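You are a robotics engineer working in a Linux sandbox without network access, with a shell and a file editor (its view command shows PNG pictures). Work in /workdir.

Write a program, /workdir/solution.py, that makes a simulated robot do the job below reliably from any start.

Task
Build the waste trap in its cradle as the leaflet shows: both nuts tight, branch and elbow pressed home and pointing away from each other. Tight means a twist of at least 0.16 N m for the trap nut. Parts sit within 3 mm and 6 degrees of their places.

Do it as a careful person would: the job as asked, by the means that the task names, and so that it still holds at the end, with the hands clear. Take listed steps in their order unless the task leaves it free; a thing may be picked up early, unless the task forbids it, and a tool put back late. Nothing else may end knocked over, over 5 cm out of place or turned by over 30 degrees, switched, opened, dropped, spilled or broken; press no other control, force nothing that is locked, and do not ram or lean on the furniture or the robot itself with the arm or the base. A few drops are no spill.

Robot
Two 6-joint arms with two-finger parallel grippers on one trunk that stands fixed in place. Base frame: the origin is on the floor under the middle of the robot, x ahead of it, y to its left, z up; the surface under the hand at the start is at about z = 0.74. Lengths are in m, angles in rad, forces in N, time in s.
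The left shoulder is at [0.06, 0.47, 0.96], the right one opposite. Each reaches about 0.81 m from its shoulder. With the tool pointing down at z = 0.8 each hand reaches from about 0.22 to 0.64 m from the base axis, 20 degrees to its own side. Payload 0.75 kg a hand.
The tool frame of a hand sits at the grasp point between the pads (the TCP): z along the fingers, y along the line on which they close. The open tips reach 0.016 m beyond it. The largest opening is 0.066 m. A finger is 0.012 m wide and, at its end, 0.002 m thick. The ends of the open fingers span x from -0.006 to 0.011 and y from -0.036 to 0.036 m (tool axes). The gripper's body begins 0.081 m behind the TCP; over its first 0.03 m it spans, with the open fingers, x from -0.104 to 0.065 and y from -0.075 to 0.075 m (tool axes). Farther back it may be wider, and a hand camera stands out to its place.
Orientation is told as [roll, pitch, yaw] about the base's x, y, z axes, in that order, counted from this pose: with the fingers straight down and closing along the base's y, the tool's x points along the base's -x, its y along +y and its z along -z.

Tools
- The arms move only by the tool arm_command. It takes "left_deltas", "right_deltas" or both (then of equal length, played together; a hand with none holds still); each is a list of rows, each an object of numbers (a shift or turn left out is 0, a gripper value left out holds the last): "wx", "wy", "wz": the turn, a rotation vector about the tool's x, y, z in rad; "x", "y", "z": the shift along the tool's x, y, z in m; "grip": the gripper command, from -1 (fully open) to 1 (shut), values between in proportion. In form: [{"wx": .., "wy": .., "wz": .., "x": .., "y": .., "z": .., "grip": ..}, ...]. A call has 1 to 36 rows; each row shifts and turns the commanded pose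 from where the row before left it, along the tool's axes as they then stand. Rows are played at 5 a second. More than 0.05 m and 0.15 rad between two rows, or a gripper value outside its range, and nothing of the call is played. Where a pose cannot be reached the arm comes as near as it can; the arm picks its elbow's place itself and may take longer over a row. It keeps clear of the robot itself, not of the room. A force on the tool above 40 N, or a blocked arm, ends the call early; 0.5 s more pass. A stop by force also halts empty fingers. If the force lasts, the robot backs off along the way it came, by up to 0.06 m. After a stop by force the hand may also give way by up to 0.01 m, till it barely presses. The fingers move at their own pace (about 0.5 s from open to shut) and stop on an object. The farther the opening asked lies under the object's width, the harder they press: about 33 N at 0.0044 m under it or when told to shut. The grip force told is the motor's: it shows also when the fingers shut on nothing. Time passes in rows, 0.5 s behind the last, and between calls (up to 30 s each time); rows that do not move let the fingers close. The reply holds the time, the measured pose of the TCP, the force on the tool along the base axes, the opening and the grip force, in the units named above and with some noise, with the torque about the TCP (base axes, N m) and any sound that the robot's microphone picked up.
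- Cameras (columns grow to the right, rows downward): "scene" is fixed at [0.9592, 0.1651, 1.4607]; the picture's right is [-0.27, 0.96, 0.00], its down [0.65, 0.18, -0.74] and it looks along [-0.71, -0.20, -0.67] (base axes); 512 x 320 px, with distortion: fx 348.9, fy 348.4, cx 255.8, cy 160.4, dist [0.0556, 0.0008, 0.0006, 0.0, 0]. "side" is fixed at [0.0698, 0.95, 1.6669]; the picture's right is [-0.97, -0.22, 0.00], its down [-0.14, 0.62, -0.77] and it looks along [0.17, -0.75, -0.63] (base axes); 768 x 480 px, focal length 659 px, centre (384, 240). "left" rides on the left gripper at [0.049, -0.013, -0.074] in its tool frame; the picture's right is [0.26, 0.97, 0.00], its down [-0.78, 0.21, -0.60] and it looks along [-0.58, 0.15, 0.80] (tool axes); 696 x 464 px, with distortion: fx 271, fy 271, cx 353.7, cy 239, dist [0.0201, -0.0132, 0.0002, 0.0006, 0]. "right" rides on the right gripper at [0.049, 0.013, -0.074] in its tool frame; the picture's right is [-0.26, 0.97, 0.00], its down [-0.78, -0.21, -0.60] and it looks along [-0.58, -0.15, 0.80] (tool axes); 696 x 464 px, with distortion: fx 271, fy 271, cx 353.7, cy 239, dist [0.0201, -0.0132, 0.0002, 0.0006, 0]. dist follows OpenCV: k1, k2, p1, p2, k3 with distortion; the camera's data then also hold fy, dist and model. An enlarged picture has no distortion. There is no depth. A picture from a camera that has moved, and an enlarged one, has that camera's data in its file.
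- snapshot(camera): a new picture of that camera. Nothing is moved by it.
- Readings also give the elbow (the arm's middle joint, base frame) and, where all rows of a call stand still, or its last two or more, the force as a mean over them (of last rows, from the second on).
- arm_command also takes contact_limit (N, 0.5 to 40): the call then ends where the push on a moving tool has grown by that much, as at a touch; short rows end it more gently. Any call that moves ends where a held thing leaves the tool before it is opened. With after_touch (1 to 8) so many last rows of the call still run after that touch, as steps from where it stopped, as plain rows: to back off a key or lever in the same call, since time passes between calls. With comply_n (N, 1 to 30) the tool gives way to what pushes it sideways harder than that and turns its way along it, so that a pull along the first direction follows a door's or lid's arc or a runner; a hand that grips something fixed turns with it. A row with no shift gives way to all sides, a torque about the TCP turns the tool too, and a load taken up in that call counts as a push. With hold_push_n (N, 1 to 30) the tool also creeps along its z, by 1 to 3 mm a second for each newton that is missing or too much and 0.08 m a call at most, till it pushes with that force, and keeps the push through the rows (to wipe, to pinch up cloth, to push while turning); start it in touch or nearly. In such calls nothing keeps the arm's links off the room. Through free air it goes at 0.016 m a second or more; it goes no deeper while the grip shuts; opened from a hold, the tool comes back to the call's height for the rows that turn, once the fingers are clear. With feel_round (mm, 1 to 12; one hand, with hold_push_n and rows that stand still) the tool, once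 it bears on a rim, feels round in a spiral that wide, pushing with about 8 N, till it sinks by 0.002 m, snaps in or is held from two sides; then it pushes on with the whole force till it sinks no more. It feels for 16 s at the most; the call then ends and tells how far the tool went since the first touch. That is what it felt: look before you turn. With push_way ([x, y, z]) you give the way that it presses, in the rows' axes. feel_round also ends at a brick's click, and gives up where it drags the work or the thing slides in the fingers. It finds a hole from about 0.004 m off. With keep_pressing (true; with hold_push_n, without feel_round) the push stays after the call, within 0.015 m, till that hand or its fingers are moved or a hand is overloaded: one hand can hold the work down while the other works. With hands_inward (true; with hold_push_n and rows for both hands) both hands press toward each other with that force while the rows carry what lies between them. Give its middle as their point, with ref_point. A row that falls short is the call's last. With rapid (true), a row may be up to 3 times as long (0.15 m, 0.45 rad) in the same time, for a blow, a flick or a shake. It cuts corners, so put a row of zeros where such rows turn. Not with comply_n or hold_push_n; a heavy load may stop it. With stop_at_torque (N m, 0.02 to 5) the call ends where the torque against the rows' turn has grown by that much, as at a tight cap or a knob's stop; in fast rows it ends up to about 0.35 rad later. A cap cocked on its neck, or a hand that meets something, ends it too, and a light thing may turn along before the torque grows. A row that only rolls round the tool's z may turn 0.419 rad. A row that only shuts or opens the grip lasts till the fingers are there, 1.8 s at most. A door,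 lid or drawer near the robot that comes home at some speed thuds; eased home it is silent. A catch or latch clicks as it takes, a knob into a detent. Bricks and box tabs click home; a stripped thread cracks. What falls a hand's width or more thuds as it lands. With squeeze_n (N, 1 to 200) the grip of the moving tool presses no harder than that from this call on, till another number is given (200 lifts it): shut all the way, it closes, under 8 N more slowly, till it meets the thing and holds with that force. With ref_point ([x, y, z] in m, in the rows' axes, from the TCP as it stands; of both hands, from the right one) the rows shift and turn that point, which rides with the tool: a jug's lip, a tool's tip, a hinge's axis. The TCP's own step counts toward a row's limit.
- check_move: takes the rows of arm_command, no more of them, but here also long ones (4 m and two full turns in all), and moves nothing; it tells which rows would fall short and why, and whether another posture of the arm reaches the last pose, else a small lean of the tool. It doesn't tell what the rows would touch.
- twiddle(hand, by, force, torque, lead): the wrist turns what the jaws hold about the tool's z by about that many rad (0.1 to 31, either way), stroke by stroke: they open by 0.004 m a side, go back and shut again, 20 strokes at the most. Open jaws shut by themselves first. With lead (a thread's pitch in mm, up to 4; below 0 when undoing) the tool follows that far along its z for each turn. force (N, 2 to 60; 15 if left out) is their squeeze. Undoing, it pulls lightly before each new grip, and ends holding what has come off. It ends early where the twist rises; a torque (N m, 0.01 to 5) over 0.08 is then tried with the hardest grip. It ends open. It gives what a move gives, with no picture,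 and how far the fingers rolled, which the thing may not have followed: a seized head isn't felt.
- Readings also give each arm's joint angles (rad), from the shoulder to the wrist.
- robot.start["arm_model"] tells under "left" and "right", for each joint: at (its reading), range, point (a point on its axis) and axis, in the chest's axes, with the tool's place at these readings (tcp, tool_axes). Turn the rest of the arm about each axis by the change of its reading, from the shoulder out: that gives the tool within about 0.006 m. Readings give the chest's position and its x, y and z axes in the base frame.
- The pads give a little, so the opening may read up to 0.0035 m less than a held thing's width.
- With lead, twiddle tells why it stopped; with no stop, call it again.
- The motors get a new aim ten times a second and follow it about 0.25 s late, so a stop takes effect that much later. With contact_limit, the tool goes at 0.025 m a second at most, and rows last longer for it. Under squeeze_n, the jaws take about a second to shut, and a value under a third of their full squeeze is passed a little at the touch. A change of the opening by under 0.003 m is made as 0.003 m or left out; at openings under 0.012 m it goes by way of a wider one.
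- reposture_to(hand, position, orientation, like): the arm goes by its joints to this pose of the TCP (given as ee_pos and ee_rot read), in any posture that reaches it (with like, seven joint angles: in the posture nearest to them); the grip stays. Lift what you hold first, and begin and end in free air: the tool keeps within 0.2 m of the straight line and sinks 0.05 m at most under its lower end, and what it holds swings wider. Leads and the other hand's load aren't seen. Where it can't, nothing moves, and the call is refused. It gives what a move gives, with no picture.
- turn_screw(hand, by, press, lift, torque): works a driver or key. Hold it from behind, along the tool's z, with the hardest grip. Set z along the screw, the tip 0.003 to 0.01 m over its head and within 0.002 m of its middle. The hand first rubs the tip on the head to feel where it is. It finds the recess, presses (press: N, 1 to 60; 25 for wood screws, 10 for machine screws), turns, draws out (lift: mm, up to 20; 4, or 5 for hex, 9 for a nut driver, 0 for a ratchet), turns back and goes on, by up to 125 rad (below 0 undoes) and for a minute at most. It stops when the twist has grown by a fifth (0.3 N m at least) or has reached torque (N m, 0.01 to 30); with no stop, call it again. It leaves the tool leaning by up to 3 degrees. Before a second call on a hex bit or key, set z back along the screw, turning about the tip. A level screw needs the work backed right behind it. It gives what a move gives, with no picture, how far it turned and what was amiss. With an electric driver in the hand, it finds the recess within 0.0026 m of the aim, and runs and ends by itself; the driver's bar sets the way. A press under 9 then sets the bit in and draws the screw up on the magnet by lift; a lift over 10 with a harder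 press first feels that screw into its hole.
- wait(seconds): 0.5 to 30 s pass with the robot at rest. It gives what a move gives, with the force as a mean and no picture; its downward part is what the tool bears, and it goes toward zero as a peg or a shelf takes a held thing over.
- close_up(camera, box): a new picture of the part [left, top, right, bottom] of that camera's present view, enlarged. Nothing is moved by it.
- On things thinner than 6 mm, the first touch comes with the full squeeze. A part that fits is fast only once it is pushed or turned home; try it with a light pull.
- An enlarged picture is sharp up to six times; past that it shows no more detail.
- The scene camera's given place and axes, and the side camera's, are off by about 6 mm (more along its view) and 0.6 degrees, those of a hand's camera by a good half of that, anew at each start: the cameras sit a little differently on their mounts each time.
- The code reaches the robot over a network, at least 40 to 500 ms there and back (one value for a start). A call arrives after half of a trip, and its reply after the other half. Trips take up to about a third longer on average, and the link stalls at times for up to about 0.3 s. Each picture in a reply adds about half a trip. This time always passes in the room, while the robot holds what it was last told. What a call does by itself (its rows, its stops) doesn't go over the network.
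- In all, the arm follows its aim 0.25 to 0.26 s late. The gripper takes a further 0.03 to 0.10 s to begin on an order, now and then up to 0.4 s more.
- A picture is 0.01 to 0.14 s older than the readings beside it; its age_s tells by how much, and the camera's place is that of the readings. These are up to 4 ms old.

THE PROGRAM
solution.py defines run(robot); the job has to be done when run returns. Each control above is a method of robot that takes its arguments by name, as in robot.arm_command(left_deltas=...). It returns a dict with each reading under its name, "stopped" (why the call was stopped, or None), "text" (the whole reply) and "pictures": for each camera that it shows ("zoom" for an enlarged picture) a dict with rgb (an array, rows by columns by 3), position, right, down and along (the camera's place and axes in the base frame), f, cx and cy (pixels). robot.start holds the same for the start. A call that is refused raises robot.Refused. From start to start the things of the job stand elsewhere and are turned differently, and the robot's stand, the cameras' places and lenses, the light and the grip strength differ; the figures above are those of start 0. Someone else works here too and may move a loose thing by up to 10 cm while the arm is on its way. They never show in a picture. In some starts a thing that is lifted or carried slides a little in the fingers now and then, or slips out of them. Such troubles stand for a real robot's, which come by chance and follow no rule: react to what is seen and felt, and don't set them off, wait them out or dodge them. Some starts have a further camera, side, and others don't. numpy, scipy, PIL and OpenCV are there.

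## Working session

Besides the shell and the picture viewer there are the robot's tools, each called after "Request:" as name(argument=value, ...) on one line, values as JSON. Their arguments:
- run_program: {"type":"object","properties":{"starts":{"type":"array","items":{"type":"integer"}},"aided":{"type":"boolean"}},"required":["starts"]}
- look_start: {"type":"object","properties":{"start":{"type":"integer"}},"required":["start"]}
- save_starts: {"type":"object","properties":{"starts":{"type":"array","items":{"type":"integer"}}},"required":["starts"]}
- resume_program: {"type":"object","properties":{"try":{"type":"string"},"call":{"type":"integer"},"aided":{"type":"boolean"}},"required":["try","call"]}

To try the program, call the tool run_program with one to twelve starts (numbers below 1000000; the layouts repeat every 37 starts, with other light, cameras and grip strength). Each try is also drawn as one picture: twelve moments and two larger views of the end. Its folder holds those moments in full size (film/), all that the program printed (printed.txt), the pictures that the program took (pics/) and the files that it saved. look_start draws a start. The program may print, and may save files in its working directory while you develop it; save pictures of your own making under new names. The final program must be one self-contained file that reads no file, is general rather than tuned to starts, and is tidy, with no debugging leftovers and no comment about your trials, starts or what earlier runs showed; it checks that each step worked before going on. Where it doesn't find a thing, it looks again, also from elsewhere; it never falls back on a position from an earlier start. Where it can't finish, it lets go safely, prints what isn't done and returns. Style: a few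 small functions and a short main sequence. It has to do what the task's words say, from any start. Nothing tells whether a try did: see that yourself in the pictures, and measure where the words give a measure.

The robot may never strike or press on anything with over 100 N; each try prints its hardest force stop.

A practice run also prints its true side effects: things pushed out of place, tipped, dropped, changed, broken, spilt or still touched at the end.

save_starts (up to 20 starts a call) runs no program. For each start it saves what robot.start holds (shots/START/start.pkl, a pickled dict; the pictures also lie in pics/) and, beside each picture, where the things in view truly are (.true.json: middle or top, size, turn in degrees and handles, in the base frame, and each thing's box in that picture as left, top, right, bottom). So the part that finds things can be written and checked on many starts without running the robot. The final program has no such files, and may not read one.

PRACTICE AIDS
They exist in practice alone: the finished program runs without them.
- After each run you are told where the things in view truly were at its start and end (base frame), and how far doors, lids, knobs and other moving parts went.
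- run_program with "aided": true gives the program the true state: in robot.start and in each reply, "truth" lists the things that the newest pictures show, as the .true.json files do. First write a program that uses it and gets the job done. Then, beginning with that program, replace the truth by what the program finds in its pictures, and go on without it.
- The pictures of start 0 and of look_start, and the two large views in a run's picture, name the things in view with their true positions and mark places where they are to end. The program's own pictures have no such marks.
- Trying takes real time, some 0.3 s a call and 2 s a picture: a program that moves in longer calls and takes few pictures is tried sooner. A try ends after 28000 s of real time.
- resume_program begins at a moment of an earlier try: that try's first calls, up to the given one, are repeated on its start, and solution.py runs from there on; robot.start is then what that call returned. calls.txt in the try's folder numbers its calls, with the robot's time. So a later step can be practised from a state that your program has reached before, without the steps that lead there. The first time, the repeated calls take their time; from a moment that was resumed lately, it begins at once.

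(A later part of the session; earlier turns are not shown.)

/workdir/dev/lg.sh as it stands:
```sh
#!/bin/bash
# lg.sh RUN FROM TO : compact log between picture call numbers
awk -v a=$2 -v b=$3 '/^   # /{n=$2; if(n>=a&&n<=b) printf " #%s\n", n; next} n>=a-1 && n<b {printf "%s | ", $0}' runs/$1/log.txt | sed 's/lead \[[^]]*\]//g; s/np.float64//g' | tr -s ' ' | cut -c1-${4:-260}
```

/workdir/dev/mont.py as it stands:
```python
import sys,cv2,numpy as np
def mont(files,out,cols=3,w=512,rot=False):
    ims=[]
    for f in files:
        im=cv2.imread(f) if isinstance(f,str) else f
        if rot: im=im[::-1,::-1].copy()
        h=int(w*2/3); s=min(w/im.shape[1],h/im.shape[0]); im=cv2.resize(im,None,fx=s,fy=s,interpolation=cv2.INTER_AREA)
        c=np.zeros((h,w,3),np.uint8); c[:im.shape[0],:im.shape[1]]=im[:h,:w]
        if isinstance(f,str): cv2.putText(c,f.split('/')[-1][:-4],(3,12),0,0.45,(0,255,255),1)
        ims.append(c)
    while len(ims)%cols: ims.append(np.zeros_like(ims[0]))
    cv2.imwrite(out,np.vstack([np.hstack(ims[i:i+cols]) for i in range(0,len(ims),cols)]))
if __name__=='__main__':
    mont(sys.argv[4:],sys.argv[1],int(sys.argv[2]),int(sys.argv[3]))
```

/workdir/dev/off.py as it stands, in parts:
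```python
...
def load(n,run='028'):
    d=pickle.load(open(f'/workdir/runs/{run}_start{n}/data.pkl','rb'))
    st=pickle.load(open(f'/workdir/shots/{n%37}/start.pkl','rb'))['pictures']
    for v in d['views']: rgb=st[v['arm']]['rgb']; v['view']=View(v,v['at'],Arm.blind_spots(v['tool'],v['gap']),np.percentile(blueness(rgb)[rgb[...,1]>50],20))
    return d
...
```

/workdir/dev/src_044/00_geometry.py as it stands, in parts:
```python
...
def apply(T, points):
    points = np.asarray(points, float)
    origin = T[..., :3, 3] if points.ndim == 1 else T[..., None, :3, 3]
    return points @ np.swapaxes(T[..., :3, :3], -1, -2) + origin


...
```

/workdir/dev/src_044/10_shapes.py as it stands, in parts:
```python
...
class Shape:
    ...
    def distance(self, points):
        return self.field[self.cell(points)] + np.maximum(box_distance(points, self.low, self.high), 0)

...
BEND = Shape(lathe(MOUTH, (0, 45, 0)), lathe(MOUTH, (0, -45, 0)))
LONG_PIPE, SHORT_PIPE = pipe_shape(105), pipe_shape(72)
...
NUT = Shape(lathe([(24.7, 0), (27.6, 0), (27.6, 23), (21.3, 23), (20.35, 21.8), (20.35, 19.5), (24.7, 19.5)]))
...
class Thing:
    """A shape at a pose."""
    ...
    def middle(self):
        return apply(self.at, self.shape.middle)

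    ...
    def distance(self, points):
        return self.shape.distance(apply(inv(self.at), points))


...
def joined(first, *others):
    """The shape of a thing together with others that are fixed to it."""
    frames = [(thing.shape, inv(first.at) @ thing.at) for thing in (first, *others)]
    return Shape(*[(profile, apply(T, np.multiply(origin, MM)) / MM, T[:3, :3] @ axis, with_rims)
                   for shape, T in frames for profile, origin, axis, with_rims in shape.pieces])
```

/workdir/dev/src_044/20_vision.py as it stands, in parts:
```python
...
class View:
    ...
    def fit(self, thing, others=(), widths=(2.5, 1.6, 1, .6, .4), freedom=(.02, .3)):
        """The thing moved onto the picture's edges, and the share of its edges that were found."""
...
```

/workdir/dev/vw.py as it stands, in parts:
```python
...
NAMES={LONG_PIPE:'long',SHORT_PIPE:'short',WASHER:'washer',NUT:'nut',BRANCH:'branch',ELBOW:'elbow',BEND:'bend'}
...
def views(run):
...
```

```bash
cd /workdir && R=runs/044_start47; python dev/mont.py /tmp/m.png 3 520 $R/v290_sight.jpg $R/v292_sight.jpg $R/v320_sight.jpg $R/v322_sight.jpg $R/v330_sight.jpg $R/v360_sight.jpg; dev/lg.sh 044_start42 677 827 190 | cut -c1-200 | head -75
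```

```text
SEAT branch 0.69 [ 3.13 -0.92] short -1.1 [-0.78 1.12] yaw 0.2 | #677
== state 677 branch | plan elbow right cost 3.9 pitch 97 lean 46 [ 0. 0. 12.] 1 | relook elbow True 0.78 [-2.48 -2.82 -1.01] [ 518.03 -238.03 780.27] | #681
plan elbow right cost 4.3 pitch 97 lean 47 [ 0. 0. 12.] 1 | plan elbow right cost 4.3 pitch 97 lean 47 [ 0. 0. 12.] 1 | relook elbow True 0.75 [-0.35 3.05 0.56] [ 517.68 -234.99 780.83] | #6
relook elbow True 0.82 [ 0.68 -1.1 -0.31] [ 518.37 -236.09 780.52] | #686
relook elbow True 0.79 [-0.24 1.31 -0.11] [ 518.13 -234.78 780.41] | #688
 miss [ 2.3 1.09 -0.95] | shut t 1271.0 tcp [ 505.83 -249.9 790.13] F [12.6, 11.1, 0.4] M [-0.05, 0.22, -0.16] gap 0.046 32.6 | load 0.82 gap 0.046 [ 0.59 -0.26 -0.51] [27.2 31.65] | #691
FREE 8.574042032837431 | carry 0 1.6137532055409336 -1 lean 97 yaw -74 | REFUSED it found no way there; nothing moved [ 0.68 -0.58 0.48 -0.71 2.06 -0.59] [ 0.67 -0.7 1.16 -1.01 -1.04 0.94] |
 load 0.74 gap 0.046 [-0.11 -0.06 0.08] [0.47 0.08] | base 0.82 [ 2.94 0.95 -2.87] [ 0.61 -0.16] | #696
lower [-4.17 -1.1 29.18] [ -1. -4. -13. 12. -9. -8.] tip 0.0 | load 0.76 gap 0.046 [ 0.15 -0.02 -0.11] [0.45 0.09] | base 0.77 [ 3.27 0.56 -2.43] [ 0.04 -1.32] | #698
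lower [-1.3 0.86 7.58] [ -4. -6. -11. 7. -9. -9.] tip 0.0 | load 0.77 gap 0.046 [-0.18 -0.03 0.12] [-0.75 0.69] | base 0.47 [ 3.04 -0.31 -0.01] [ 0.64 -0.44] | #700
lower [1.8 0.19 1.09] [ -1. -31. -1. 10. 1. -6.] tip 0.0 | load 0.76 gap 0.046 [-0.12 -0.09 0.1 ] [-0.41 -0.27] | base 0.53 [ 0.06 -4.28 -4.74] [-0.6 -0.84] | #702
lower [5.21 3.71 8.44] [ 0. -31. 2. 8. -3. 5.] tip 0.0 | load 0.76 gap 0.046 [ 0.21 0.16 -0.16] [-0.42 0. ] | base 0.41 [ 1.99 -2.87 -0.01] [ 1.53 -0.14] | #704
lower [-1.11 -1.27 6.49] [ 2. -55. 4. 7. -7. -1.] tip 0.0 | load 0.75 gap 0.046 [ 0.02 -0.05 -0.04] [0.34 0.95] | base 0.42 [ 2.48 -1.46 -1.34] [1.8 0.14] | #706
lower [ 0.44 -2.87 4.1 ] [ 6. -31. 5. 13. 1. -9.] tip 0.0 | load 0.75 gap 0.046 [-0. 0.02 0.01] [-0.26 0.68] | base 0.52 [3.65 2.31 1.55] [0.27 1.16] | #708
lower [-2.96 -2.72 2. ] [ 3. -29. 4. 10. 5. -5.] tip 0.0 | load 0.74 gap 0.046 [-0.26 -0.1 0.21] [0.29 0.99] | base 0.56 [ 1.16 -2.14 1.41] [ 0.74 -0.77] | #710
lower [2.13 4.35 1.94] [ 2. -29. -8. 7. 3. 5.] tip 0.0 | load 0.76 gap 0.046 [ 0.15 0.08 -0.12] [ 0.03 -0.14] | base 0.47 [ 1.95 -0.82 1.62] [ 0.01 -0.2 ] | #712
lower [-0.15 0.09 3.18] [ -3. -29. 2. 8. -8. -4.] tip 0.0 | load 0.72 gap 0.046 [-0.08 0. 0.08] [-0.02 0.86] | base 0.35 [ 0.92 -1.62 -0.96] [-0.01 0.04] | #714
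lower [ 1.99 -0.74 -0.81] [ 2. -29. 1. 8. 3. -3.] tip 0.1 | load 0.75 gap 0.046 [-0.08 -0.09 0.05] [-0.06 -0.1 ] | base 0.50 [ 0.7 -3.49 1.4 ] [ 0.36 -0.77] | #716
lower [ 1.45 1.99 -0.06] [ 2. -29. 3. 7. -6. -3.] tip 0.2 | load 0.76 gap 0.046 [ 0.3 0.11 -0.26] [ 0.21 -0.13] | base 0.46 [ 0.27 -3.2 -1.15] [ 0.32 -0.78] | #718
lower [-0.92 -0.01 2.02] [ -2. -29. 1. 8. -12. -3.] tip 0.0 | load 0.76 gap 0.046 [-0.09 -0.02 0.07] [0.22 0.58] | base 0.44 [-0.39 -4.59 -1.8 ] [ 0.72 -1. ] | #720
lower [ 1.24 0.49 -1.5 ] [ 1. -29. 2. 6. 5. -5.] tip 0.1 | load 0.76 gap 0.046 [-0.08 0.01 0.08] [-0.07 -0.11] | base 0.53 [-0. 0.06 -3.26] [-1.4 -0.92] | #722
lower [ 1.12 -4.57 0.51] [ 1. -28. 3. -6. 2. -2.] tip 0.2 | load 0.75 gap 0.046 [ 0.04 -0. -0.03] [-0.09 0.37] | base 0.52 [ 0. 0.23 -4.38] [-0.64 0.07] | #724
lower [ 0.99 -2.26 1.4 ] [ 5. -28. -8. 7. 1. 1.] tip 0.0 | load 0.75 gap 0.046 [ 0.39 0.03 -0.31] [0.8 0.64] | base 0.47 [2.16 0.43 0.8 ] [0.36 0.29] | #726
lower [-4.42 -0.04 -4.33] [ 4. -28. -10. 13. 1. -2.] tip 0.8 | load 0.76 gap 0.046 [-0.41 0.03 0.31] [-0.34 0.46] | base 0.56 [-0.33 -3.9 -1.79] [-0.2 -1.61] | #728
lower [1.49 3.51 0.73] [ -1. -28. -19. 3. -8. 5.] tip 0.0 | load 0.72 gap 0.046 [ 0. -0.03 -0.02] [-0.57 -1. ] | base 0.81 [ 2.9 0.19 -2.64] [-0.39 -0.98] | #730
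lower [-2.55 -4.54 6.03] [ 1. -26. -1. 7. -2. 3.] tip 0.0 | load 0.73 gap 0.046 [ 0.02 -0.06 0.01] [0.62 0.75] | base 0.44 [ 1.25 -3.09 1.86] [ 0.08 -0.26] | #732
lower [1.18 2.07 3.58] [ 4. -55. -13. 6. 3. -1.] tip 0.0 | load 0.74 gap 0.046 [-0.03 0.03 -0.01] [-0.34 0.14] | base 0.75 [ 3.74 0.06 -2.33] [-0.36 -2.68] | #734
lower [-1.94 -1.63 10.16] [ 3. -29. 4. 12. -6. -7.] tip 0.0 | load 0.75 gap 0.046 [-0.06 -0.04 0.07] [ 0.05 -0.08] | base 0.49 [ 1.05 -2.75 1.76] [ 0.47 -1.1 ] | #736
lower [2.26 3.86 2.29] [ 1. -9. -10. 5. -6. 2.] tip 0.0 | load 0.76 gap 0.046 [ 0.25 0.05 -0.21] [-0.42 -0.9 ] | base 0.52 [3.09 1.88 1.14] [-0.02 0.37] | #738
lower [-2.8 -2.63 5.12] [ -3. -32. 4. 7. -7. -1.] tip 0.0 | load 0.75 gap 0.046 [-0.24 -0.01 0.21] [-0.16 0.44] | base 0.49 [ 1.44 -3.12 0.82] [ 0.73 -1.36] | #740
lower [1.79 3.75 1.63] [ 1. -32. -11. -1. -0. 7.] tip 0.0 | load 0.77 gap 0.046 [ 0.07 -0.01 -0.08] [-0.28 -0.37] | base 0.44 [ 2.04 -1.22 1.53] [-0.78 -0.93] | #742
lower [-0.21 0.47 3.61] [ -3. -32. 7. 11. -10. -8.] tip 0.0 | load 0.76 gap 0.046 [-0.07 0.01 0.07] [0.25 0.83] | base 0.77 [ 2.5 -0.64 -4.41] [-0. -0.71] | #744
lower [-0.09 -2.34 1.11] [ 2. -32. 1. 7. 1. -5.] tip 0.1 | load 0.74 gap 0.046 [-0.06 -0.05 0.05] [0.16 0.8 ] | base 0.81 [ 2.19 -0.31 -3.62] [-0.21 -0.37] | #746
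lower [-0.06 -0.74 1.5 ] [ 2. -30. -7. 12. -1. -6.] tip 0.0 | load 0.73 gap 0.046 [ 0.06 0.09 -0.09] [-0.17 1.17] | base 0.79 [ 2.56 -0.29 -3.43] [-0.14 -0.77] | #748
lower [ 0.64 0.83 -1.11] [ 2. -30. 3. 9. -3. -8.] tip 0.2 | load 0.74 gap 0.046 [-0.06 -0.07 0.06] [0.25 0.92] | base 0.64 [ 0.55 -2.85 -4.06] [-0.83 -1.58] | #750
lower [ 2.95 2.29 -2.25] [ 3. -30. 5. 10. -4. -11.] tip 0.1 | load 0.75 gap 0.046 [-0. -0.05 0.03] [-0.45 -0.81] | base 0.57 [ 0.86 0.79 -3.05] [-1.37 -1.05] | #752
lower [ 1.04 -4.19 0.93] [ 1. -30. 6. 10. -6. -5.] tip 0.0 | load 0.75 gap 0.046 [ 0.08 0.04 -0.07] [ 0.11 -0.27] | base 0.53 [-1.13 -3.6 -1.43] [ 1.17 -0.95] | #754
lower [ 2.59 2.26 -1.87] [ 3. -30. -13. -1. -1. 6.] tip 0.1 | load 0.76 gap 0.046 [ 0.19 0.08 -0.19] [-0.26 -1.21] | base 0.53 [-2.4 -1.62 -5.13] [-1.56 0.49] | #756
lower [-0.6 0.75 1.69] [ -1. -30. -2. 3. -5. 3.] tip 0.0 | load 0.76 gap 0.046 [ 0.06 -0.02 0. ] [ 0.26 -0.22] | base 0.65 [-2.3 -8.15 -4.24] [ 1.09 -2.51] | #758
lower [0.86 4.29 1.34] [ -0. -28. -1. 6. 4. -3.] tip 0.2 | load 0.77 gap 0.046 [-0.1 0.02 0.08] [ 0.02 -0.85] | base 0.54 [-2.1 -2.11 -4.25] [-1.69 -0.51] | #760
lower [-0.24 -5.49 1.35] [ -2. -28. -2. 1. -7. -6.] tip 0.0 | load 0.76 gap 0.046 [-0.01 0.01 0.01] [-0.06 0.28] | base 0.44 [ 2.74 -0.12 1.1 ] [0.26 0.08] | #762
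lower [-4.75 -3.04 4.93] [ 4. -53. -17. 1. 2. 7.] tip 0.0 | load 0.74 gap 0.046 [-0.08 -0.04 0.05] [-0.33 -0.03] | base 0.78 [ 2.94 -0.25 -3.69] [ 0.4 -0.53] | #764
lower [ 0.35 -1.12 17.56] [ -1. -51. -14. 3. 7. 8.] tip 0.0 | load 0.77 gap 0.046 [-0.12 -0.06 0.12] [-0.08 -0.27] | base 0.49 [ 0.38 -2. -0.65] [ 0.39 -0.84] | #766
lower [2.94 3.21 3.2 ] [ 1. -13. -6. 3. -8. 1.] tip 0.0 | load 0.75 gap 0.046 [ 0.16 0.04 -0.18] [-0.25 -0.64] | base 0.50 [ 0.68 -2.85 -1.72] [ 0.76 -0.14] | #768
lower [-0.18 1.57 4.1 ] [ -0. -33. 3. 10. -10. -5.] tip 0.0 | load 0.75 gap 0.046 [ 0.09 0.06 -0.06] [ 0.31 -0.46] | base 0.58 [ 2.11 2.48 -2.64] [0.03 0.86] | #770
lower [-3.91 -4.43 3.7 ] [ -3. -33. 2. 3. -5. -4.] tip 0.0 | load 0.74 gap 0.046 [-0.09 -0.08 0.09] [0.55 0.34] | base 0.44 [ 1.25 -1.26 0.1 ] [0.39 0.22] | #772
lower [1.44 3.73 7.33] [ 4. -56. -8. 5. -1. -2.] tip 0.0 | load 0.74 gap 0.046 [-0.09 -0.03 0.07] [0.03 0.26] | base 0.49 [ 1.17 -1.61 -0.02] [-0.3 -0.63] | #774
lower [-0.19 1.03 2.96] [ -2. -34. -3. 3. -6. -3.] tip 0.0 | TROUBLE elbow it does not find its seat | clear [ 0.11 -0.1 1.96] | FOLLOW 0.67 [-1.52 1.37 0.22] [ 0.15 0.16 -0.16] | #782
SEAT elbow 0.89 [-1.25 1.24] short 12.6 [ 4.21 -13.66] yaw 8.9 | #783
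swing elbow right -9 of -9 pitch 30 -2.9 [ 0. 0. 12.] | relook elbow True 0.75 [ 1.07 -1.44 0.32] [451.14 39.88 931.58] | #788
relook elbow True 0.71 [-0.27 -0.97 -0.73] [450.86 38.91 930.85] | #790
relook elbow True 0.78 [ 0.49 0.54 -0.35] [451.35 39.45 930.51] | #792
 miss [0.45 5.64 0.43] | relook elbow True 0.83 [ 0.16 -0.48 -0.51] [451.51 38.97 930. ] | #794
 miss [ 3.19 -2.8 -9.04] | relook elbow True 0.75 [0.61 0.26 1.07] [452.12 39.23 931.07] | #796
 miss [-1.35 0.46 2.07] | shut t 1418.0 tcp [447.62 52.26 914.97] F [11.5, 8.6, -0.3] M [0.02, 0.22, 0.19] gap 0.0468 32.9 | twisted -8.6 t 1419.5 tcp [446.25 51.57 914.18] F [19.0, 15.9, 0.
SEAT elbow 0.86 [-1.3 2.03] short 10.8 [ -0.65 -15.47] yaw -0.1 | #805
swing elbow right 0 of 0 pitch 52 -2.6 [ 0. 0. 12.] | relook elbow True 0.72 [ 1.79 -0.47 0.38] [447.38 40.46 929.42] | #810
relook elbow True 0.80 [ 0.29 -0.3 -0.39] [447.68 40.15 929.03] | #812
relook elbow True 0.75 [-0.48 0.02 -0.02] [447.19 40.18 929. ] | #814
 miss [-0.57 -0.78 0.91] | shut t 1469.4 tcp [448.22 52.93 913.42] F [-9.6, -8.3, 2.8] M [0.19, 0.07, 0.22] gap 0.0468 33.0 | press 8 t 1472.6 tcp [448.26 55.45 903.33] F [-2.4, -2.8, 7.3] M
SEAT elbow 0.73 [1.85 0.88] short -2.7 [-2.83 0.89] yaw -2.1 | #827
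```

View /tmp/m.png

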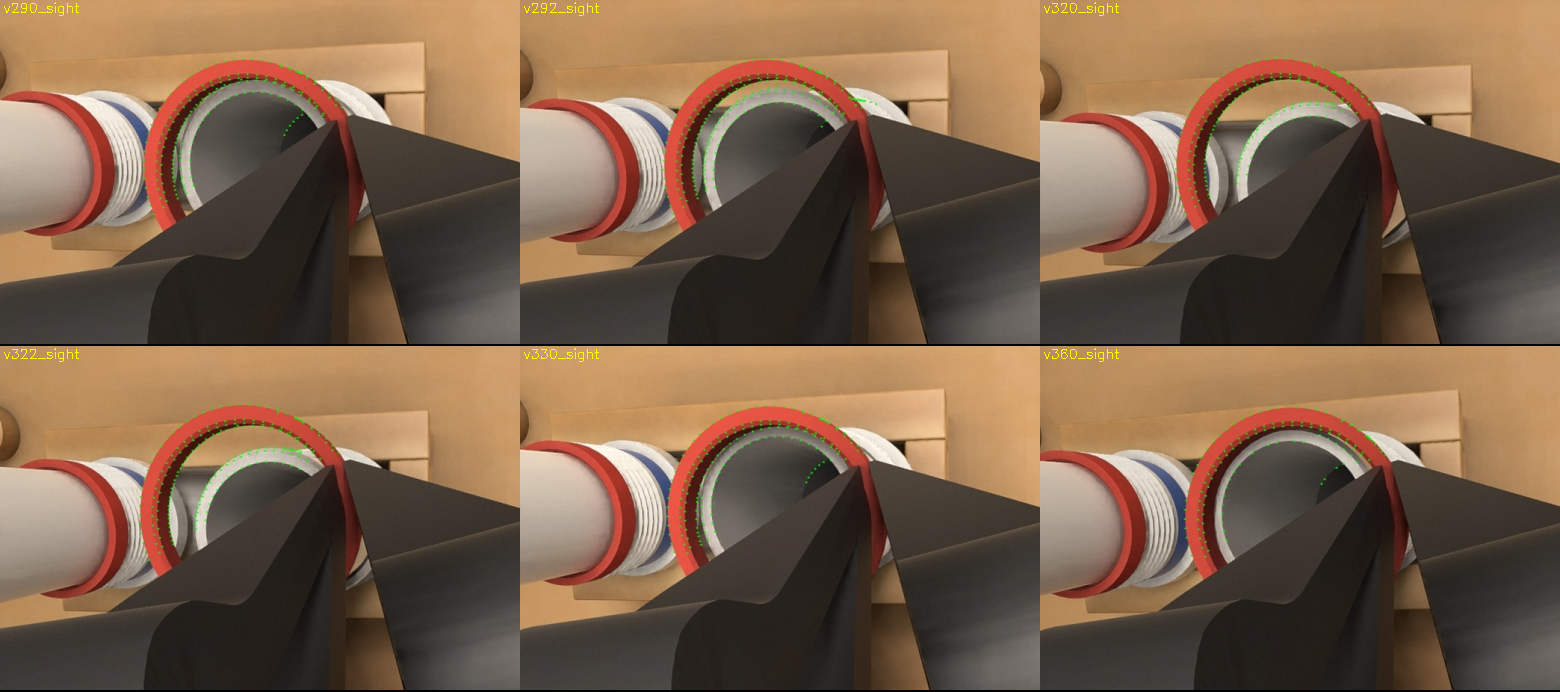

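```bash
cd /workdir && cat dev/vw.py; cat dev/offplan.py; ls dev | tr '\n' ' '
```

```text
# offline access to the views of a run: V=views('031_start10'); v,things,known=V(870)
import sys,glob,os,pickle,json,re
sys.path.insert(0,'/workdir/dev')
exec(''.join(open(f).read() for f in sorted(glob.glob('/workdir/src/*.py'))))
np.set_printoptions(precision=2,suppress=True,linewidth=200)
NAMES={LONG_PIPE:'long',SHORT_PIPE:'short',WASHER:'washer',NUT:'nut',BRANCH:'branch',ELBOW:'elbow',BEND:'bend'}
SH={v:k for k,v in NAMES.items()}
def log(*a): print(*a)
def draw(*a,**k): pass
def views(run):
    d='/workdir/runs/'+run
    calls=[int(l.split()[0]) for l in open(d+'/calls.txt') if 'close_up' in l]
    pics=sorted(glob.glob(d+'/pics/*_zoom.png'),key=lambda f:int(os.path.basename(f).split('_')[0]))
    pic=dict(zip(calls[len(calls)-len(pics):],pics)); recs={}
    f=open(d+'/views.pkl','rb')
    while True:
        try: r=pickle.load(f)
        except EOFError: break
        recs[r['n']]=r
    ref={}; c=0
    for l in open(d+'/log.txt'):
        c+=l.startswith('REFUSED') and int(run[:3])<=42
        if l.startswith('   #'): ref[int(l.split()[1])]=c
    off=next(o for o in range(3000) if all(n+o-ref[n] in pic for n in recs)); pic={n:pic[n+off-ref[n]] for n in recs}
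    def get(n):
        r=recs[n]; rgb=cv2.imread(pic[n])[...,::-1].copy()
        v=View(dict(rgb=rgb,f=r['f'],cx=r['centre'][0]+.5,cy=r['centre'][1]+.5),r['at'],(),r['tint'])
        v.free=np.unpackbits(r['free'])[:v.free.size].reshape(v.free.shape)
        return v,[Thing(SH[a],T) for a,T in r['things']],[Thing(SH[a],T) for a,T in r['known']]
    get.pic=pic; get.recs=recs
    return get
def paint(view,things,others=(),col=(0,255,0)):
    im=view.rgb[...,::-1].copy()
    for th in things:
        P,_=view.visible(th,[o for o in [*things,*others] if o is not th])
        for u in view.project(apply(th.at,P)): cv2.circle(im,tuple(np.rint(u*16).astype(int)),12,col,-1,cv2.LINE_AA,4)
    return im
from mont import mont
if __name__=='__main__':   # vw.py RUN cols width n... : montage of raw pictures
    V=views(sys.argv[1]); mont([V.pic[int(n)] for n in sys.argv[4:]],'/tmp/m.png',int(sys.argv[2]),int(sys.argv[3]))
import os,sys,json,glob,pickle,time
sys.path.insert(0,'/workdir/dev')
for f in sorted(glob.glob('/workdir/src/*.py')): exec(compile(open(f).read(),f,'exec'))
np.set_printoptions(precision=1,suppress=True,linewidth=200)
OUT=[]
def log(*a): OUT.append(' '.join(map(str,a)))
NAMES={LONG_PIPE:'long',SHORT_PIPE:'short',WASHER:'washer',NUT:'nut',BRANCH:'branch',ELBOW:'elbow',BEND:'bend'}
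SH={'long pipe':LONG_PIPE,'short pipe':SHORT_PIPE,'sealing washer':WASHER,'trap nut':NUT}
def things(n):
    out={}
    for f in glob.glob(f'/workdir/shots/{n}/pics/*.true.json'):
        for t in json.load(open(f))['things']: out[(t['name'],tuple(t['centre']))]=t
    return list(out.values())
class R: pass
def bench_of(n):
    r=R(); r.start=pickle.load(open(f'/workdir/shots/{n}/start.pkl','rb')); b=Bench(r); ts=things(n)
    B=[t for t in ts if t['name']=='trap bend'][0]; b.bend.at=shift([*B['centre'][:2],RIM])
    for t in ts:
        if t['name'] in SH:
            sh=SH[t['name']]; b.loose.append(Thing(sh,shift(np.subtract(t['centre'],sh.middle))))
        elif t['name'] in('appliance branch','outlet elbow'):
            sh=BRANCH if 'branch' in t['name'] else ELBOW
            ups=UPS[sh] if sh is BRANCH else UPS[sh][:2] if t['tilt']>110 else UPS[sh][2:]
            R_=turn(Z,rng.uniform(0,6.3))@swing(unit(ups[rng.integers(len(ups))]),Z); T=R_@shift(-sh.middle)
            z=(.74 if t['centre'][2]<.765 else BOARD)-apply(T,sh.skin)[:,2].min()
            b.loose.append(Thing(sh,shift([*t['centre'][:2],z])@T))
    return b,ts
rng=np.random.default_rng(int(os.environ.get('SEED',0)))
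UPS={BRANCH:[(-.29,.955,.03),(-.29,-.955,.03)],ELBOW:[(.685,.253,-.683),(.685,-.253,-.683),(.19,.96,-.19),(.19,-.96,-.19)]}
if __name__=='__main__':
  for n in map(int,sys.argv[1:]):
    t0=time.time(); b,ts=bench_of(n); line=[]
    LAST=[0]
    def tr(sh,seat):
        LAST[0]=seat
        c=sorted([t for t in b.loose if t.shape is sh],key=lambda t:norm(t.middle-apply(seat.base.at,seat.mouth))-((plan(b,t,seat) or Grasp(0,0,0,1,99)).cost<CRAMPED))
        yaw=np.eye(4)
        if c:
            th=c[0]; s=''
            for k in range(3):
                g=plan(b,th,seat)
                if g and (g.cost<CRAMPED or k==2):
                    w=OUT[-1].split(); s+=f'{w[1][:2]}{w[2][0]} {w[4]}/{w[6]}/{w[8]}'; 
                    yaw=pose((placing(b,g.arm,g.at[None],g.width,seat,(th,))[1][0]@inv(g.at))[:3,:3]); break
                sps=spare_seats(b,th); gs=[plan(b,th,sp) for sp in sps]
                for sp in [sps[np.argmin([g.cost+.5*i if g else np.inf for i,g in enumerate(gs)])]]:
                    g=plan(b,th,sp)
                    if g: w=OUT[-1].split(); th.at=placing(b,g.arm,g.at[None],g.width,sp,(th,))[1][0]@inv(g.at); s+=f'R{w[2][0]}{w[4]}>'; break
                else: s+=f'{NAMES[sh]} FAIL {th.middle*1e3}'; break
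            line.append(s); b.loose.remove(th)
        else: line.append('-')
        th=Thing(sh,shift(apply(seat.base.at,seat.mouth)-seat.depth*Z+seat.rest[:3,3])@yaw); b.built.append(th); return th
    def sw(th,angle):
        g=swing_plan(b,th,LAST[0],angle)
        if g: w=OUT[-1].replace('[',' ').split(); line.append(f'[{w[2][0]} {w[3]}:{w[5]}/{w[7]} c{w[8]} z{w[-1][:2]}]'); return g.swing
        line.append('swing FAIL'); return angle
    pipes=[tr(sh,Seat(b.bend,np.array([0,.045*w,0]),.03)) for sh,w in((LONG_PIPE,1),(SHORT_PIPE,-1))]
    for p,L in zip(pipes,(.105,.072)): tr(WASHER,Seat(p,L*Z,L-.03))
    for p,L in zip(pipes,(.105,.072)):
        nut=tr(NUT,Seat(p,L*Z,L-.0475,.0094,shift(-.0195*Z))); sw(nut,-240*DEG); nut.at=shift(-.009*Z)@nut.at
    for p,L,sh,y in zip(pipes,(.105,.072),(BRANCH,ELBOW),(90*DEG,-90*DEG)):
        th=tr(sh,Seat(p,L*Z,.012,.008,turn(Z,y)))
        for k in range(4):
            a=wrap(y-yaw_of(th.at))+1e-6; d=sw(th,a); th.at=th.at@turn(Z,d)
            if abs(a-d)<.01: break
        if sh is BRANCH: g=poke_plan(b,th,.068,.028,.016,th); line.append(OUT[-1] if g else 'poke FAIL')
    print(n,'%.2f %.2f'%tuple(b.bend.at[:2,3]),'|'.join(line[int(os.environ.get('FROM',0)):]),'%.0fs'%(time.time()-t0),flush=True)
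an1.py an2.py an3.py an4.py an5.py autofit.py br1.py br2.py br3.py build.sh fitshape.py g.py glob0.py lg.sh lib0.py mont.py nutlog.py off.py offplan.py plot.py pose2_bend.pkl pose2_branch.pkl pose2_elbow.pkl pose2_nut.pkl pose2_pipe.pkl pose2_washer.pkl pose_branch.pkl pose_elbow.pkl rec.py shp0.py spig.py src_044 t_blind.py t_hard.py t_id.py t_p.py t_pinch.py t_roll.py t_v.py vis0.py vw.py x1.py x10.py x11.py x12.py x13.py x14.py x15.py x16.py x17.py x18.py x2.py x3.py x4.py x5.py x6.py x7.py x8.py x9.py x_grip.py xlib.py 
```

```bash
cd /workdir/dev && cat > t_base.py <<'E'
# replays the base tracking of every `lower` sequence
from vw import *
def sequences(run):
    V=views(run); seqs=[]; last=-9
    for n,r in sorted(V.recs.items()):
        if r['tag']=='sight' and len(r['things'])==2:
            if n-last>6: seqs.append([])
            seqs[-1].append(n); last=n
        elif r['tag']=='follow': last=-9
    return V,seqs
def setup(V,n):
    v,(load,old),known=V(n)
    if load.shape in (LONG_PIPE,SHORT_PIPE): base=known[0]; mouth=.045*Y*np.sign(load.middle[1]-base.middle[1])
    else:
        base=min([k for k in known if k.shape in (LONG_PIPE,SHORT_PIPE)],key=lambda k:norm(k.middle-old.middle)); mouth=Z*(.105 if base.shape is LONG_PIPE else .072)
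    nuts=[p for p in known if p.shape is NUT and base.shape is not BEND and base.distance(p.middle)<.02]
    others=[k for k in known if k is not base and k not in nuts and norm(k.middle-base.middle)<.16]
    return base,nuts,others,mouth
def new(view,last,others,first):
    near=view.fit(last,others,freedom=FR)
    if first:
        wide=view.fit(last,others,(4,2.5,1.6,1,.6,.4),(.005,.02))
        return max([near,wide],key=lambda r:r[1])
    return near
FR=(.001,.005)
if __name__=='__main__':
  for run in sys.argv[1:]:
    V,seqs=sequences(run)
    for seq in seqs:
        base,nuts,others,mouth=setup(V,seq[0]); last=Thing(joined(base,*nuts),base.at); m0=apply(base.at,mouth)
        O,N,S=[],[],[]
        for i,n in enumerate(seq):
            v,(load,old),_=V(n)
            so=v.fit(Thing(last.shape,old.at),[load,*others],(.4,),(1e-5,1e-5))[1]
            seen,s=new(v,last,[load,*others],i==0)
            if s>.4: last=seen
            O.append(np.r_[(apply(old.at,mouth)-m0)*1e3,so]); N.append(np.r_[(apply(seen.at,mouth)-m0)*1e3,s])
        O,N=np.array(O),np.array(N)
        print(run[9:],seq[0],NAMES[load.shape],len(seq),'old',np.median(O,0),'sd',O[:,:3].std(0),'min %.2f'%O[:,3].min(),'| new',np.median(N,0),'sd',N[:,:3].std(0),'min %.2f'%N[:,3].min(),flush=True)
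E
(python t_base.py 044_start42 044_start40 044_start43 044_start45 > /tmp/a.txt &  python t_base.py 044_start47 044_start46 044_start48 044_start49 > /tmp/b.txt; wait); cat /tmp/a.txt /tmp/b.txt | tr -s ' '
```

```text
42 200 long 4 old [-0.23 -1.46 1.33 0.85] sd [0.44 0.31 1.07] min 0.48 | new [ 0.07 -1.57 1.67 0.86] sd [0.27 0.36 0.55] min 0.84
42 237 short 9 old [-0.31 -1.58 0.85 0.76] sd [0.62 0.61 0.99] min 0.50 | new [-0.66 -1.33 1.72 0.78] sd [0.44 0.39 0.3 ] min 0.75
42 285 washer 4 old [ 2.32 -0.96 -0.34 0.87] sd [0.24 0.08 0.23] min 0.81 | new [ 2.35 -0.92 -0.28 0.85] sd [0.22 0.06 0.18] min 0.81
42 326 washer 5 old [ 0.48 0.18 -0.19 0.89] sd [0.45 0.69 0.88] min 0.84 | new [0.9 1.46 0.6 0.83] sd [0.31 0.64 0.63] min 0.72
42 360 nut 4 old [-0.36 -1.48 -0.17 0.85] sd [0.16 0.38 0.26] min 0.75 | new [-0.36 -1.55 -0.32 0.87] sd [0.08 0.49 0.33] min 0.81
42 459 nut 6 old [-0.52 -1.71 0.04 0.91] sd [0.49 0.48 1.76] min 0.78 | new [-0.29 -1.48 -0.09 0.9 ] sd [0.41 0.97 0.28] min 0.00
42 631 branch 3 old [ 2.02 0.9 -0.04 0.85] sd [0.29 0.52 0.8 ] min 0.79 | new [ 1.93 0.8 -1.8 0.84] sd [0.3 0.43 0.82] min 0.80
42 696 elbow 40 old [ 1.25 -1.36 -1.57 0.52] sd [1.56 2.08 2.17] min 0.37 | new [ 2.77 0.02 -3.51 0.78] sd [0.48 0.26 0.45] min 0.68
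40 103 long 3 old [0.91 0.59 0.09 0.78] sd [0.34 0.19 0.2 ] min 0.68 | new [1.03 0.79 0.27 0.73] sd [0.23 0.42 0.54] min 0.67
40 136 short 6 old [-0.13 -0.06 0.2 0.73] sd [0.28 0.33 0.43] min 0.71 | new [-0.1 -0.07 0.23 0.73] sd [0.28 0.34 0.42] min 0.71
40 183 washer 6 old [-0.29 0.9 -0.55 0.83] sd [0.88 0.52 0.32] min 0.81 | new [-0.65 0.66 -0.44 0.85] sd [0.33 0.43 0.31] min 0.80
40 246 washer 10 old [-0.74 0.93 0.2 0.8 ] sd [1.38 0.42 1.1 ] min 0.62 | new [-0.27 0.99 0.1 0.83] sd [0.39 0.39 0.24] min 0.76
40 392 nut 3 old [ 0.08 2.27 -0.24 0.92] sd [0.52 0.32 0.22] min 0.88 | new [ 0.15 2.29 -0.25 0.92] sd [0.3 0.35 0.25] min 0.88
40 604 nut 5 old [1.68 2.1 0.03 0.91] sd [0.81 0.23 1.4 ] min 0.73 | new [ 1.37 2.04 -0.04 0.91] sd [0.43 0.24 1.11] min 0.65
40 735 branch 4 old [ 1.43 1.85 -0.87 0.84] sd [0.33 0.34 0.51] min 0.80 | new [ 1.31 1.72 -0.96 0.82] sd [0.36 0.21 0.3 ] min 0.79
40 837 elbow 5 old [ 0.43 2.83 -0.28 0.85] sd [0.43 0.44 0.79] min 0.80 | new [ 0.59 2.61 -0.17 0.8 ] sd [0.22 0.41 0.85] min 0.63
43 134 long 3 old [-0.13 -0.68 0.53 0.74] sd [0.64 0.27 0.1 ] min 0.73 | new [-0.29 -0.54 0.61 0.73] sd [0.61 0.25 0.06] min 0.72
43 173 short 13 old [-0.42 0.57 1.04 0.76] sd [0.43 0.41 0.41] min 0.69 | new [-0.27 0.64 1.31 0.77] sd [0.42 0.44 0.26] min 0.69
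43 233 washer 5 old [ 0.68 -1.04 -0.27 0.85] sd [0.41 0.32 0.65] min 0.83 | new [ 0.52 -0.89 -0.06 0.85] sd [0.32 0.2 0.76] min 0.82
43 271 washer 11 old [ 0.15 0.23 -0.16 0.87] sd [0.43 0.42 0.52] min 0.72 | new [ 0.21 0.03 -0.15 0.86] sd [0.41 0.28 0.5 ] min 0.70
43 332 nut 6 old [ 0.46 0.42 -0.7 0.88] sd [0.98 1.16 0.63] min 0.85 | new [ 0.42 0.47 -0.8 0.9 ] sd [0.89 0.87 0.37] min 0.44
43 488 nut 22 old [ 1.58 -0.31 -0.31 0.84] sd [1.27 2.37 2.04] min 0.52 | new [ 0.09 1.5 -0.95 0.84] sd [0.66 0.52 0.49] min 0.00
43 629 branch 8 old [ 1.1 -0.23 0. 0.8 ] sd [0.29 0.34 0.39] min 0.72 | new [ 1.15 -0.17 -0.36 0.81] sd [0.24 0.21 0.28] min 0.72
43 740 elbow 4 old [ 0.14 0.08 -1.88 0.86] sd [0.59 0.22 0.46] min 0.79 | new [ 0.12 0.09 -2.14 0.84] sd [0.51 0.15 0.55] min 0.80
45 78 long 3 old [ 1.08 -0.45 1.29 0.71] sd [0.04 0.12 0.11] min 0.70 | new [ 1.08 -0.53 1.19 0.71] sd [0.05 0.14 0.26] min 0.70
45 111 short 3 old [-0.59 -0.05 0.11 0.75] sd [0.41 0.4 0.2 ] min 0.74 | new [-0.56 -0.03 0.11 0.75] sd [0.39 0.41 0.24] min 0.74
45 147 washer 6 old [-0.15 -0.49 0.22 0.8 ] sd [0.35 0.29 0.53] min 0.76 | new [-0.12 -0.54 0.13 0.81] sd [0.34 0.33 0.37] min 0.79
45 204 washer 5 old [-1.12 0.94 0.18 0.86] sd [0.31 0.19 1.06] min 0.83 | new [-1.21 0.68 0.59 0.87] sd [0.12 0.21 0.86] min 0.52
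45 281 nut 3 old [ 0.24 2.12 -1.27 0.89] sd [0.02 0.24 0.2 ] min 0.81 | new [ 0.29 2.1 -1.13 0.88] sd [0.12 0.38 0.19] min 0.81
45 392 nut 4 old [-0.32 0.44 0.18 0.94] sd [0.69 0.22 0.4 ] min 0.88 | new [-0.34 0.44 0.21 0.94] sd [0.37 0.18 0.27] min 0.89
45 536 branch 3 old [ 1.07 3.02 -0.01 0.81] sd [0.2 0.57 0.68] min 0.77 | new [ 1.07 3.02 -1.07 0.81] sd [0.1 0.48 0.76] min 0.76
45 600 elbow 5 old [-0.4 -0.93 -2.52 0.85] sd [0.24 0.32 0.92] min 0.66 | new [-0.39 -0.76 -2.54 0.86] sd [0.26 0.29 0.98] min 0.65
47 74 long 4 old [ 0.28 -0.23 0.78 0.76] sd [0.26 0.5 0.2 ] min 0.74 | new [ 0.28 -0.22 0.79 0.77] sd [0.29 0.45 0.06] min 0.75
47 122 short 6 old [-0.2 -0.07 0.36 0.7 ] sd [0.27 0.68 1.23] min 0.68 | new [-0.18 -0.1 0.44 0.7 ] sd [0.25 0.69 1.29] min 0.68
47 166 washer 4 old [ 0.2 0.1 -0.13 0.83] sd [0.48 0.39 0.8 ] min 0.71 | new [ 0.15 -0.11 -0.2 0.83] sd [0.37 0.28 0.19] min 0.74
47 286 washer 40 old [ 0.63 -0.37 1.54 0.79] sd [0.77 0.85 1.8 ] min 0.70 | new [0.83 0.18 0.03 0.8 ] sd [0.33 0.45 0.3 ] min 0.73
47 450 washer 8 old [ 0.43 -0.29 -0.86 0.86] sd [0.39 0.3 0.54] min 0.82 | new [ 0.41 -0.33 -0.7 0.84] sd [0.36 0.31 0.69] min 0.59
47 545 nut 3 old [-0.29 -0.85 -0. 0.87] sd [0.34 0.24 0.28] min 0.87 | new [-0.16 -0.69 0.11 0.9 ] sd [0.14 0.26 0.25] min 0.87
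47 653 nut 6 old [ 1.11 0.77 -0.72 0.87] sd [0.94 0.5 0.52] min 0.67 | new [ 0.14 0.68 -0.22 0.84] sd [0.66 0.38 0.65] min 0.52
46 72 long 13 old [1.86 0.74 1.08 0.76] sd [0.41 0.28 0.37] min 0.73 | new [1.62 0.99 2.01 0.75] sd [0.43 0.27 0.63] min 0.73
46 125 short 4 old [-0.73 -0.05 0.7 0.76] sd [0.41 0.55 0.36] min 0.66 | new [-0.69 -0.06 0.66 0.76] sd [0.43 0.54 0.28] min 0.66
46 238 washer 6 old [ 0.43 -0.03 -0.17 0.84] sd [0.17 0.31 0.54] min 0.79 | new [ 0.4 -0.09 0.14 0.83] sd [0.15 0.27 0.35] min 0.59
46 286 washer 14 old [-0.82 0.97 0.7 0.91] sd [0.88 0.49 0.68] min 0.75 | new [-0.88 1.11 0.54 0.89] sd [0.87 0.39 0.37] min 0.50
46 367 nut 8 old [ 0.94 -0.13 -0.59 0.82] sd [0.22 0.53 0.71] min 0.77 | new [ 0.9 -0.74 -0.48 0.84] sd [0.22 0.29 0.66] min 0.81
46 473 nut 13 old [ 1.64 1.75 -0.44 0.86] sd [2. 1.15 0.54] min 0.68 | new [ 1.11 1.12 -0.44 0.89] sd [0.82 0.52 0.37] min 0.00
46 626 branch 5 old [ 1.47 0.82 -1.79 0.86] sd [0.42 0.55 0.61] min 0.82 | new [ 1.8 1.19 -1.98 0.88] sd [0.31 0.23 0.05] min 0.80
46 695 elbow 5 old [-0.59 -0.62 -0.36 0.83] sd [0.18 0.39 0.87] min 0.82 | new [-0.58 -0.61 -0.33 0.83] sd [0.19 0.37 0.87] min 0.82
48 66 long 3 old [-0.82 -0.76 0.7 0.8 ] sd [0.34 0.75 0.6 ] min 0.75 | new [-0.73 -0.66 0.67 0.79] sd [0.35 0.79 0.61] min 0.75
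48 153 short 10 old [ 0.41 -1.32 2.14 0.97] sd [0.28 0.2 0.25] min 0.82 | new [ 0.68 -0.71 2.89 0.99] sd [0.26 0.18 0.42] min 0.93
48 203 washer 4 old [-0.41 0.27 -0.05 0.82] sd [0.48 0.43 0.88] min 0.75 | new [-0.38 0.12 -0.15 0.79] sd [0.42 0.3 0.44] min 0.75
48 244 washer 7 old [-0.51 0.94 -0.71 0.87] sd [0.52 0.41 0.68] min 0.82 | new [-0.39 1.07 -0.75 0.88] sd [0.51 0.41 0.66] min 0.80
48 282 nut 3 old [ 1.52 0.42 -1.17 0.89] sd [0.23 0.2 0.88] min 0.84 | new [ 1.75 0.64 -1.1 0.89] sd [0.1 0.34 0.69] min 0.85
48 371 nut 8 old [ 0.77 1.01 -0.65 0.88] sd [1.06 0.65 0.62] min 0.82 | new [ 0.91 0.8 -0.9 0.91] sd [1.06 0.66 0.42] min 0.86
48 508 branch 4 old [ 1.87 1.52 -0.82 0.87] sd [0.37 0.39 1. ] min 0.82 | new [ 1.83 1.58 -2.7 0.85] sd [0.21 0.14 0.46] min 0.85
48 576 elbow 4 old [-0.2 0.89 -1.74 0.85] sd [0.47 0.24 1.03] min 0.75 | new [-0.07 0.92 -1.87 0.85] sd [0.38 0.29 0.92] min 0.75
49 78 long 4 old [1.44 0.28 0.44 0.75] sd [0.39 0.19 0.49] min 0.71 | new [1.44 0.22 0.35 0.75] sd [0.39 0.19 0.35] min 0.71
49 124 short 4 old [-1.8 -1.56 0.29 0.61] sd [0.25 1.08 1.21] min 0.35 | new [-1.67 -1.59 2.23 0.63] sd [0.24 0.1 0.23] min 0.59
49 163 washer 4 old [1.41 1.58 4.3 0.69] sd [0.29 1.89 3.05] min 0.60 | new [ 1.13 -0.56 -0. 0.8 ] sd [0.08 0.43 0.82] min 0.76
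49 245 washer 11 old [-0.32 0.24 -0.17 0.86] sd [0.4 0.28 0.29] min 0.80 | new [-0.38 0.34 -0.2 0.83] sd [0.32 0.25 0.21] min 0.80
49 291 nut 4 old [-0.59 -1.29 -0.44 0.86] sd [0.21 0.23 0.71] min 0.81 | new [-0.86 -1.76 -0.11 0.85] sd [0.38 0.38 0.77] min 0.82
49 390 nut 12 old [-1.03 0.31 -0.37 0.9 ] sd [0.59 0.58 0.65] min 0.72 | new [-0.99 0.33 -0.48 0.91] sd [0.38 0.53 0.51] min 0.77
49 542 branch 4 old [ 1.09 -1.45 -0.26 0.84] sd [1.53 0.24 0.39] min 0.75 | new [ 1.12 -1.16 -0.98 0.8 ] sd [0.99 0.26 0.15] min 0.74
49 624 elbow 6 old [ 0.94 0.2 -1.75 0.74] sd [1.75 2.97 0.79] min 0.52 | new [ 0.98 0.26 -2.36 0.76] sd [0.27 0.18 0.57] min 0.60
```

```bash
cd /workdir/dev && python - <<'E'
s=open('t_base.py').read()
a=s.index("    if first:"); b=s.index("FR=(")
s=s[:a]+"""    if near[1]>.8: return near
    wide=view.fit(last,others,(4,2.5,1.6,1,.6,.4),(.005,.02))
    return wide if wide[1]>near[1]+.08 else near
"""+s[b:]
s=s.replace("        print(run[9:],seq[0]","        if N[:,:3].std(0).max()>.8 or N[:,3].min()<.6 or np.median(N[:,3])<np.median(O[:,3])-.03 or O[:,:3].std(0).max()>1.3: print(run[9:],seq[0]")
open('t_base.py','w').write(s)
E
(python t_base.py 044_start42 044_start40 044_start43 044_start45 044_start39 044_start57 > /tmp/a.txt &  python t_base.py 044_start47 044_start46 044_start48 044_start49 044_start60 044_start67 > /tmp/b.txt; wait); cat /tmp/a.txt /tmp/b.txt | tr -s ' '
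```

```text
42 326 washer 5 old [ 0.48 0.18 -0.19 0.89] sd [0.45 0.69 0.88] min 0.84 | new [0.9 1.46 0.6 0.83] sd [0.31 0.64 0.63] min 0.72
42 459 nut 6 old [-0.52 -1.71 0.04 0.91] sd [0.49 0.48 1.76] min 0.78 | new [-0.29 -1.48 -0.09 0.9 ] sd [0.21 0.69 0.42] min 0.00
42 696 elbow 40 old [ 1.25 -1.36 -1.57 0.52] sd [1.56 2.08 2.17] min 0.37 | new [ 2.77 0.02 -3.51 0.78] sd [0.48 0.26 0.45] min 0.68
40 246 washer 10 old [-0.74 0.93 0.2 0.8 ] sd [1.38 0.42 1.1 ] min 0.62 | new [-0.27 0.99 0.1 0.83] sd [0.39 0.39 0.24] min 0.76
40 604 nut 5 old [1.68 2.1 0.03 0.91] sd [0.81 0.23 1.4 ] min 0.73 | new [ 1.37 2.04 -0.04 0.91] sd [0.43 0.24 1.11] min 0.65
40 837 elbow 5 old [ 0.43 2.83 -0.28 0.85] sd [0.43 0.44 0.79] min 0.80 | new [ 0.49 2.84 -0.31 0.81] sd [0.37 0.46 0.79] min 0.80
43 332 nut 6 old [ 0.46 0.42 -0.7 0.88] sd [0.98 1.16 0.63] min 0.85 | new [-0.01 0.47 -0.8 0.9 ] sd [0.73 0.82 0.96] min 0.70
43 488 nut 22 old [ 1.58 -0.31 -0.31 0.84] sd [1.27 2.37 2.04] min 0.52 | new [ 0.35 1.27 -0.82 0.84] sd [0.42 0.49 0.37] min 0.00
45 204 washer 5 old [-1.12 0.94 0.18 0.86] sd [0.31 0.19 1.06] min 0.83 | new [-1.19 0.7 0.56 0.87] sd [0.14 0.23 0.78] min 0.47
45 536 branch 3 old [ 1.07 3.02 -0.01 0.81] sd [0.2 0.57 0.68] min 0.77 | new [ 0.99 2.97 -1. 0.77] sd [0.19 0.73 0.62] min 0.76
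45 600 elbow 5 old [-0.4 -0.93 -2.52 0.85] sd [0.24 0.32 0.92] min 0.66 | new [-0.39 -0.76 -2.54 0.86] sd [0.26 0.29 0.98] min 0.65
39 114 long 5 old [ 0.46 -0.38 1.56 0.61] sd [0.32 0.43 0.51] min 0.59 | new [ 0.5 -0.4 1.79 0.61] sd [0.35 0.5 0.23] min 0.58
39 428 nut 9 old [0. 0. 0. 0.] sd [0.23 0.12 0.17] min 0.00 | new [0.41 0.41 0.57 0. ] sd [0. 0. 0.] min 0.00
57 139 long 4 old [ 1.06 -0.09 0.45 0.69] sd [0.74 0.72 1.38] min 0.40 | new [1.25 0.55 0.4 0.7 ] sd [0.33 0.69 0.44] min 0.69
47 122 short 6 old [-0.2 -0.07 0.36 0.7 ] sd [0.27 0.68 1.23] min 0.68 | new [-0.08 -0.1 0.37 0.7 ] sd [0.23 0.72 1.15] min 0.68
47 286 washer 40 old [ 0.63 -0.37 1.54 0.79] sd [0.77 0.85 1.8 ] min 0.70 | new [0.82 0.12 0.1 0.8 ] sd [0.33 0.45 0.29] min 0.72
46 238 washer 6 old [ 0.43 -0.03 -0.17 0.84] sd [0.17 0.31 0.54] min 0.79 | new [ 0.4 -0.09 0.14 0.83] sd [0.15 0.27 0.35] min 0.59
46 286 washer 14 old [-0.82 0.97 0.7 0.91] sd [0.88 0.49 0.68] min 0.75 | new [-0.87 1.1 0.65 0.89] sd [1.11 0.39 0.94] min 0.74
46 473 nut 13 old [ 1.64 1.75 -0.44 0.86] sd [2. 1.15 0.54] min 0.68 | new [ 1.11 1.12 -0.44 0.89] sd [0.82 0.52 0.37] min 0.00
46 695 elbow 5 old [-0.59 -0.62 -0.36 0.83] sd [0.18 0.39 0.87] min 0.82 | new [-0.58 -0.58 -0.37 0.83] sd [0.19 0.42 0.82] min 0.81
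48 66 long 3 old [-0.82 -0.76 0.7 0.8 ] sd [0.34 0.75 0.6 ] min 0.75 | new [-0.76 -0.68 0.73 0.79] sd [0.39 0.81 0.58] min 0.75
48 203 washer 4 old [-0.41 0.27 -0.05 0.82] sd [0.48 0.43 0.88] min 0.75 | new [-0.48 0.01 0.06 0.79] sd [0.41 0.32 0.48] min 0.75
48 371 nut 8 old [ 0.77 1.01 -0.65 0.88] sd [1.06 0.65 0.62] min 0.82 | new [ 0.91 0.8 -0.9 0.91] sd [1.06 0.66 0.42] min 0.86
48 576 elbow 4 old [-0.2 0.89 -1.74 0.85] sd [0.47 0.24 1.03] min 0.75 | new [ 0.01 0.8 -1.94 0.84] sd [0.28 0.38 0.92] min 0.74
49 124 short 4 old [-1.8 -1.56 0.29 0.61] sd [0.25 1.08 1.21] min 0.35 | new [-1.88 -1.69 1.91 0.61] sd [0.28 0.06 0.4 ] min 0.58
49 163 washer 4 old [1.41 1.58 4.3 0.69] sd [0.29 1.89 3.05] min 0.60 | new [ 1.13 -0.59 -0.08 0.8 ] sd [0.09 0.45 0.74] min 0.75
49 542 branch 4 old [ 1.09 -1.45 -0.26 0.84] sd [1.53 0.24 0.39] min 0.75 | new [ 1.12 -1.4 -0.98 0.86] sd [1.34 0.21 0.15] min 0.74
49 624 elbow 6 old [ 0.94 0.2 -1.75 0.74] sd [1.75 2.97 0.79] min 0.52 | new [ 0.83 0.12 -2.24 0.83] sd [0.26 0.14 0.52] min 0.68
60 290 nut 7 old [-1.15 0. 0. 0.87] sd [1.87 1.95 0.99] min 0.00 | new [-0.58 -0.5 -0. 0.76] sd [0.22 0.59 0.15] min 0.00
60 748 nut 32 old [2.07 1.44 0.02 0.92] sd [1.67 1.13 1.06] min 0.61 | new [1.89 1.38 0.02 0.89] sd [1.87 0.78 0.74] min 0.51
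60 951 branch 6 old [-0.65 -2.59 2.83 0.7 ] sd [0.32 0.48 0.58] min 0.62 | new [-0.66 -2.39 3.29 0.68] sd [0.86 0.5 1.7 ] min 0.53
67 418 nut 6 old [ 0.34 1.21 -0.76 0.89] sd [0.91 0.51 0.77] min 0.80 | new [-0.36 1.05 -0.79 0.9 ] sd [0.84 0.37 0.51] min 0.89
67 538 branch 3 old [1.71 0.57 0.08 0.81] sd [0.28 0.3 0.74] min 0.77 | new [1.68 0.6 1.32 0.76] sd [0.2 0.42 0.35] min 0.66
```

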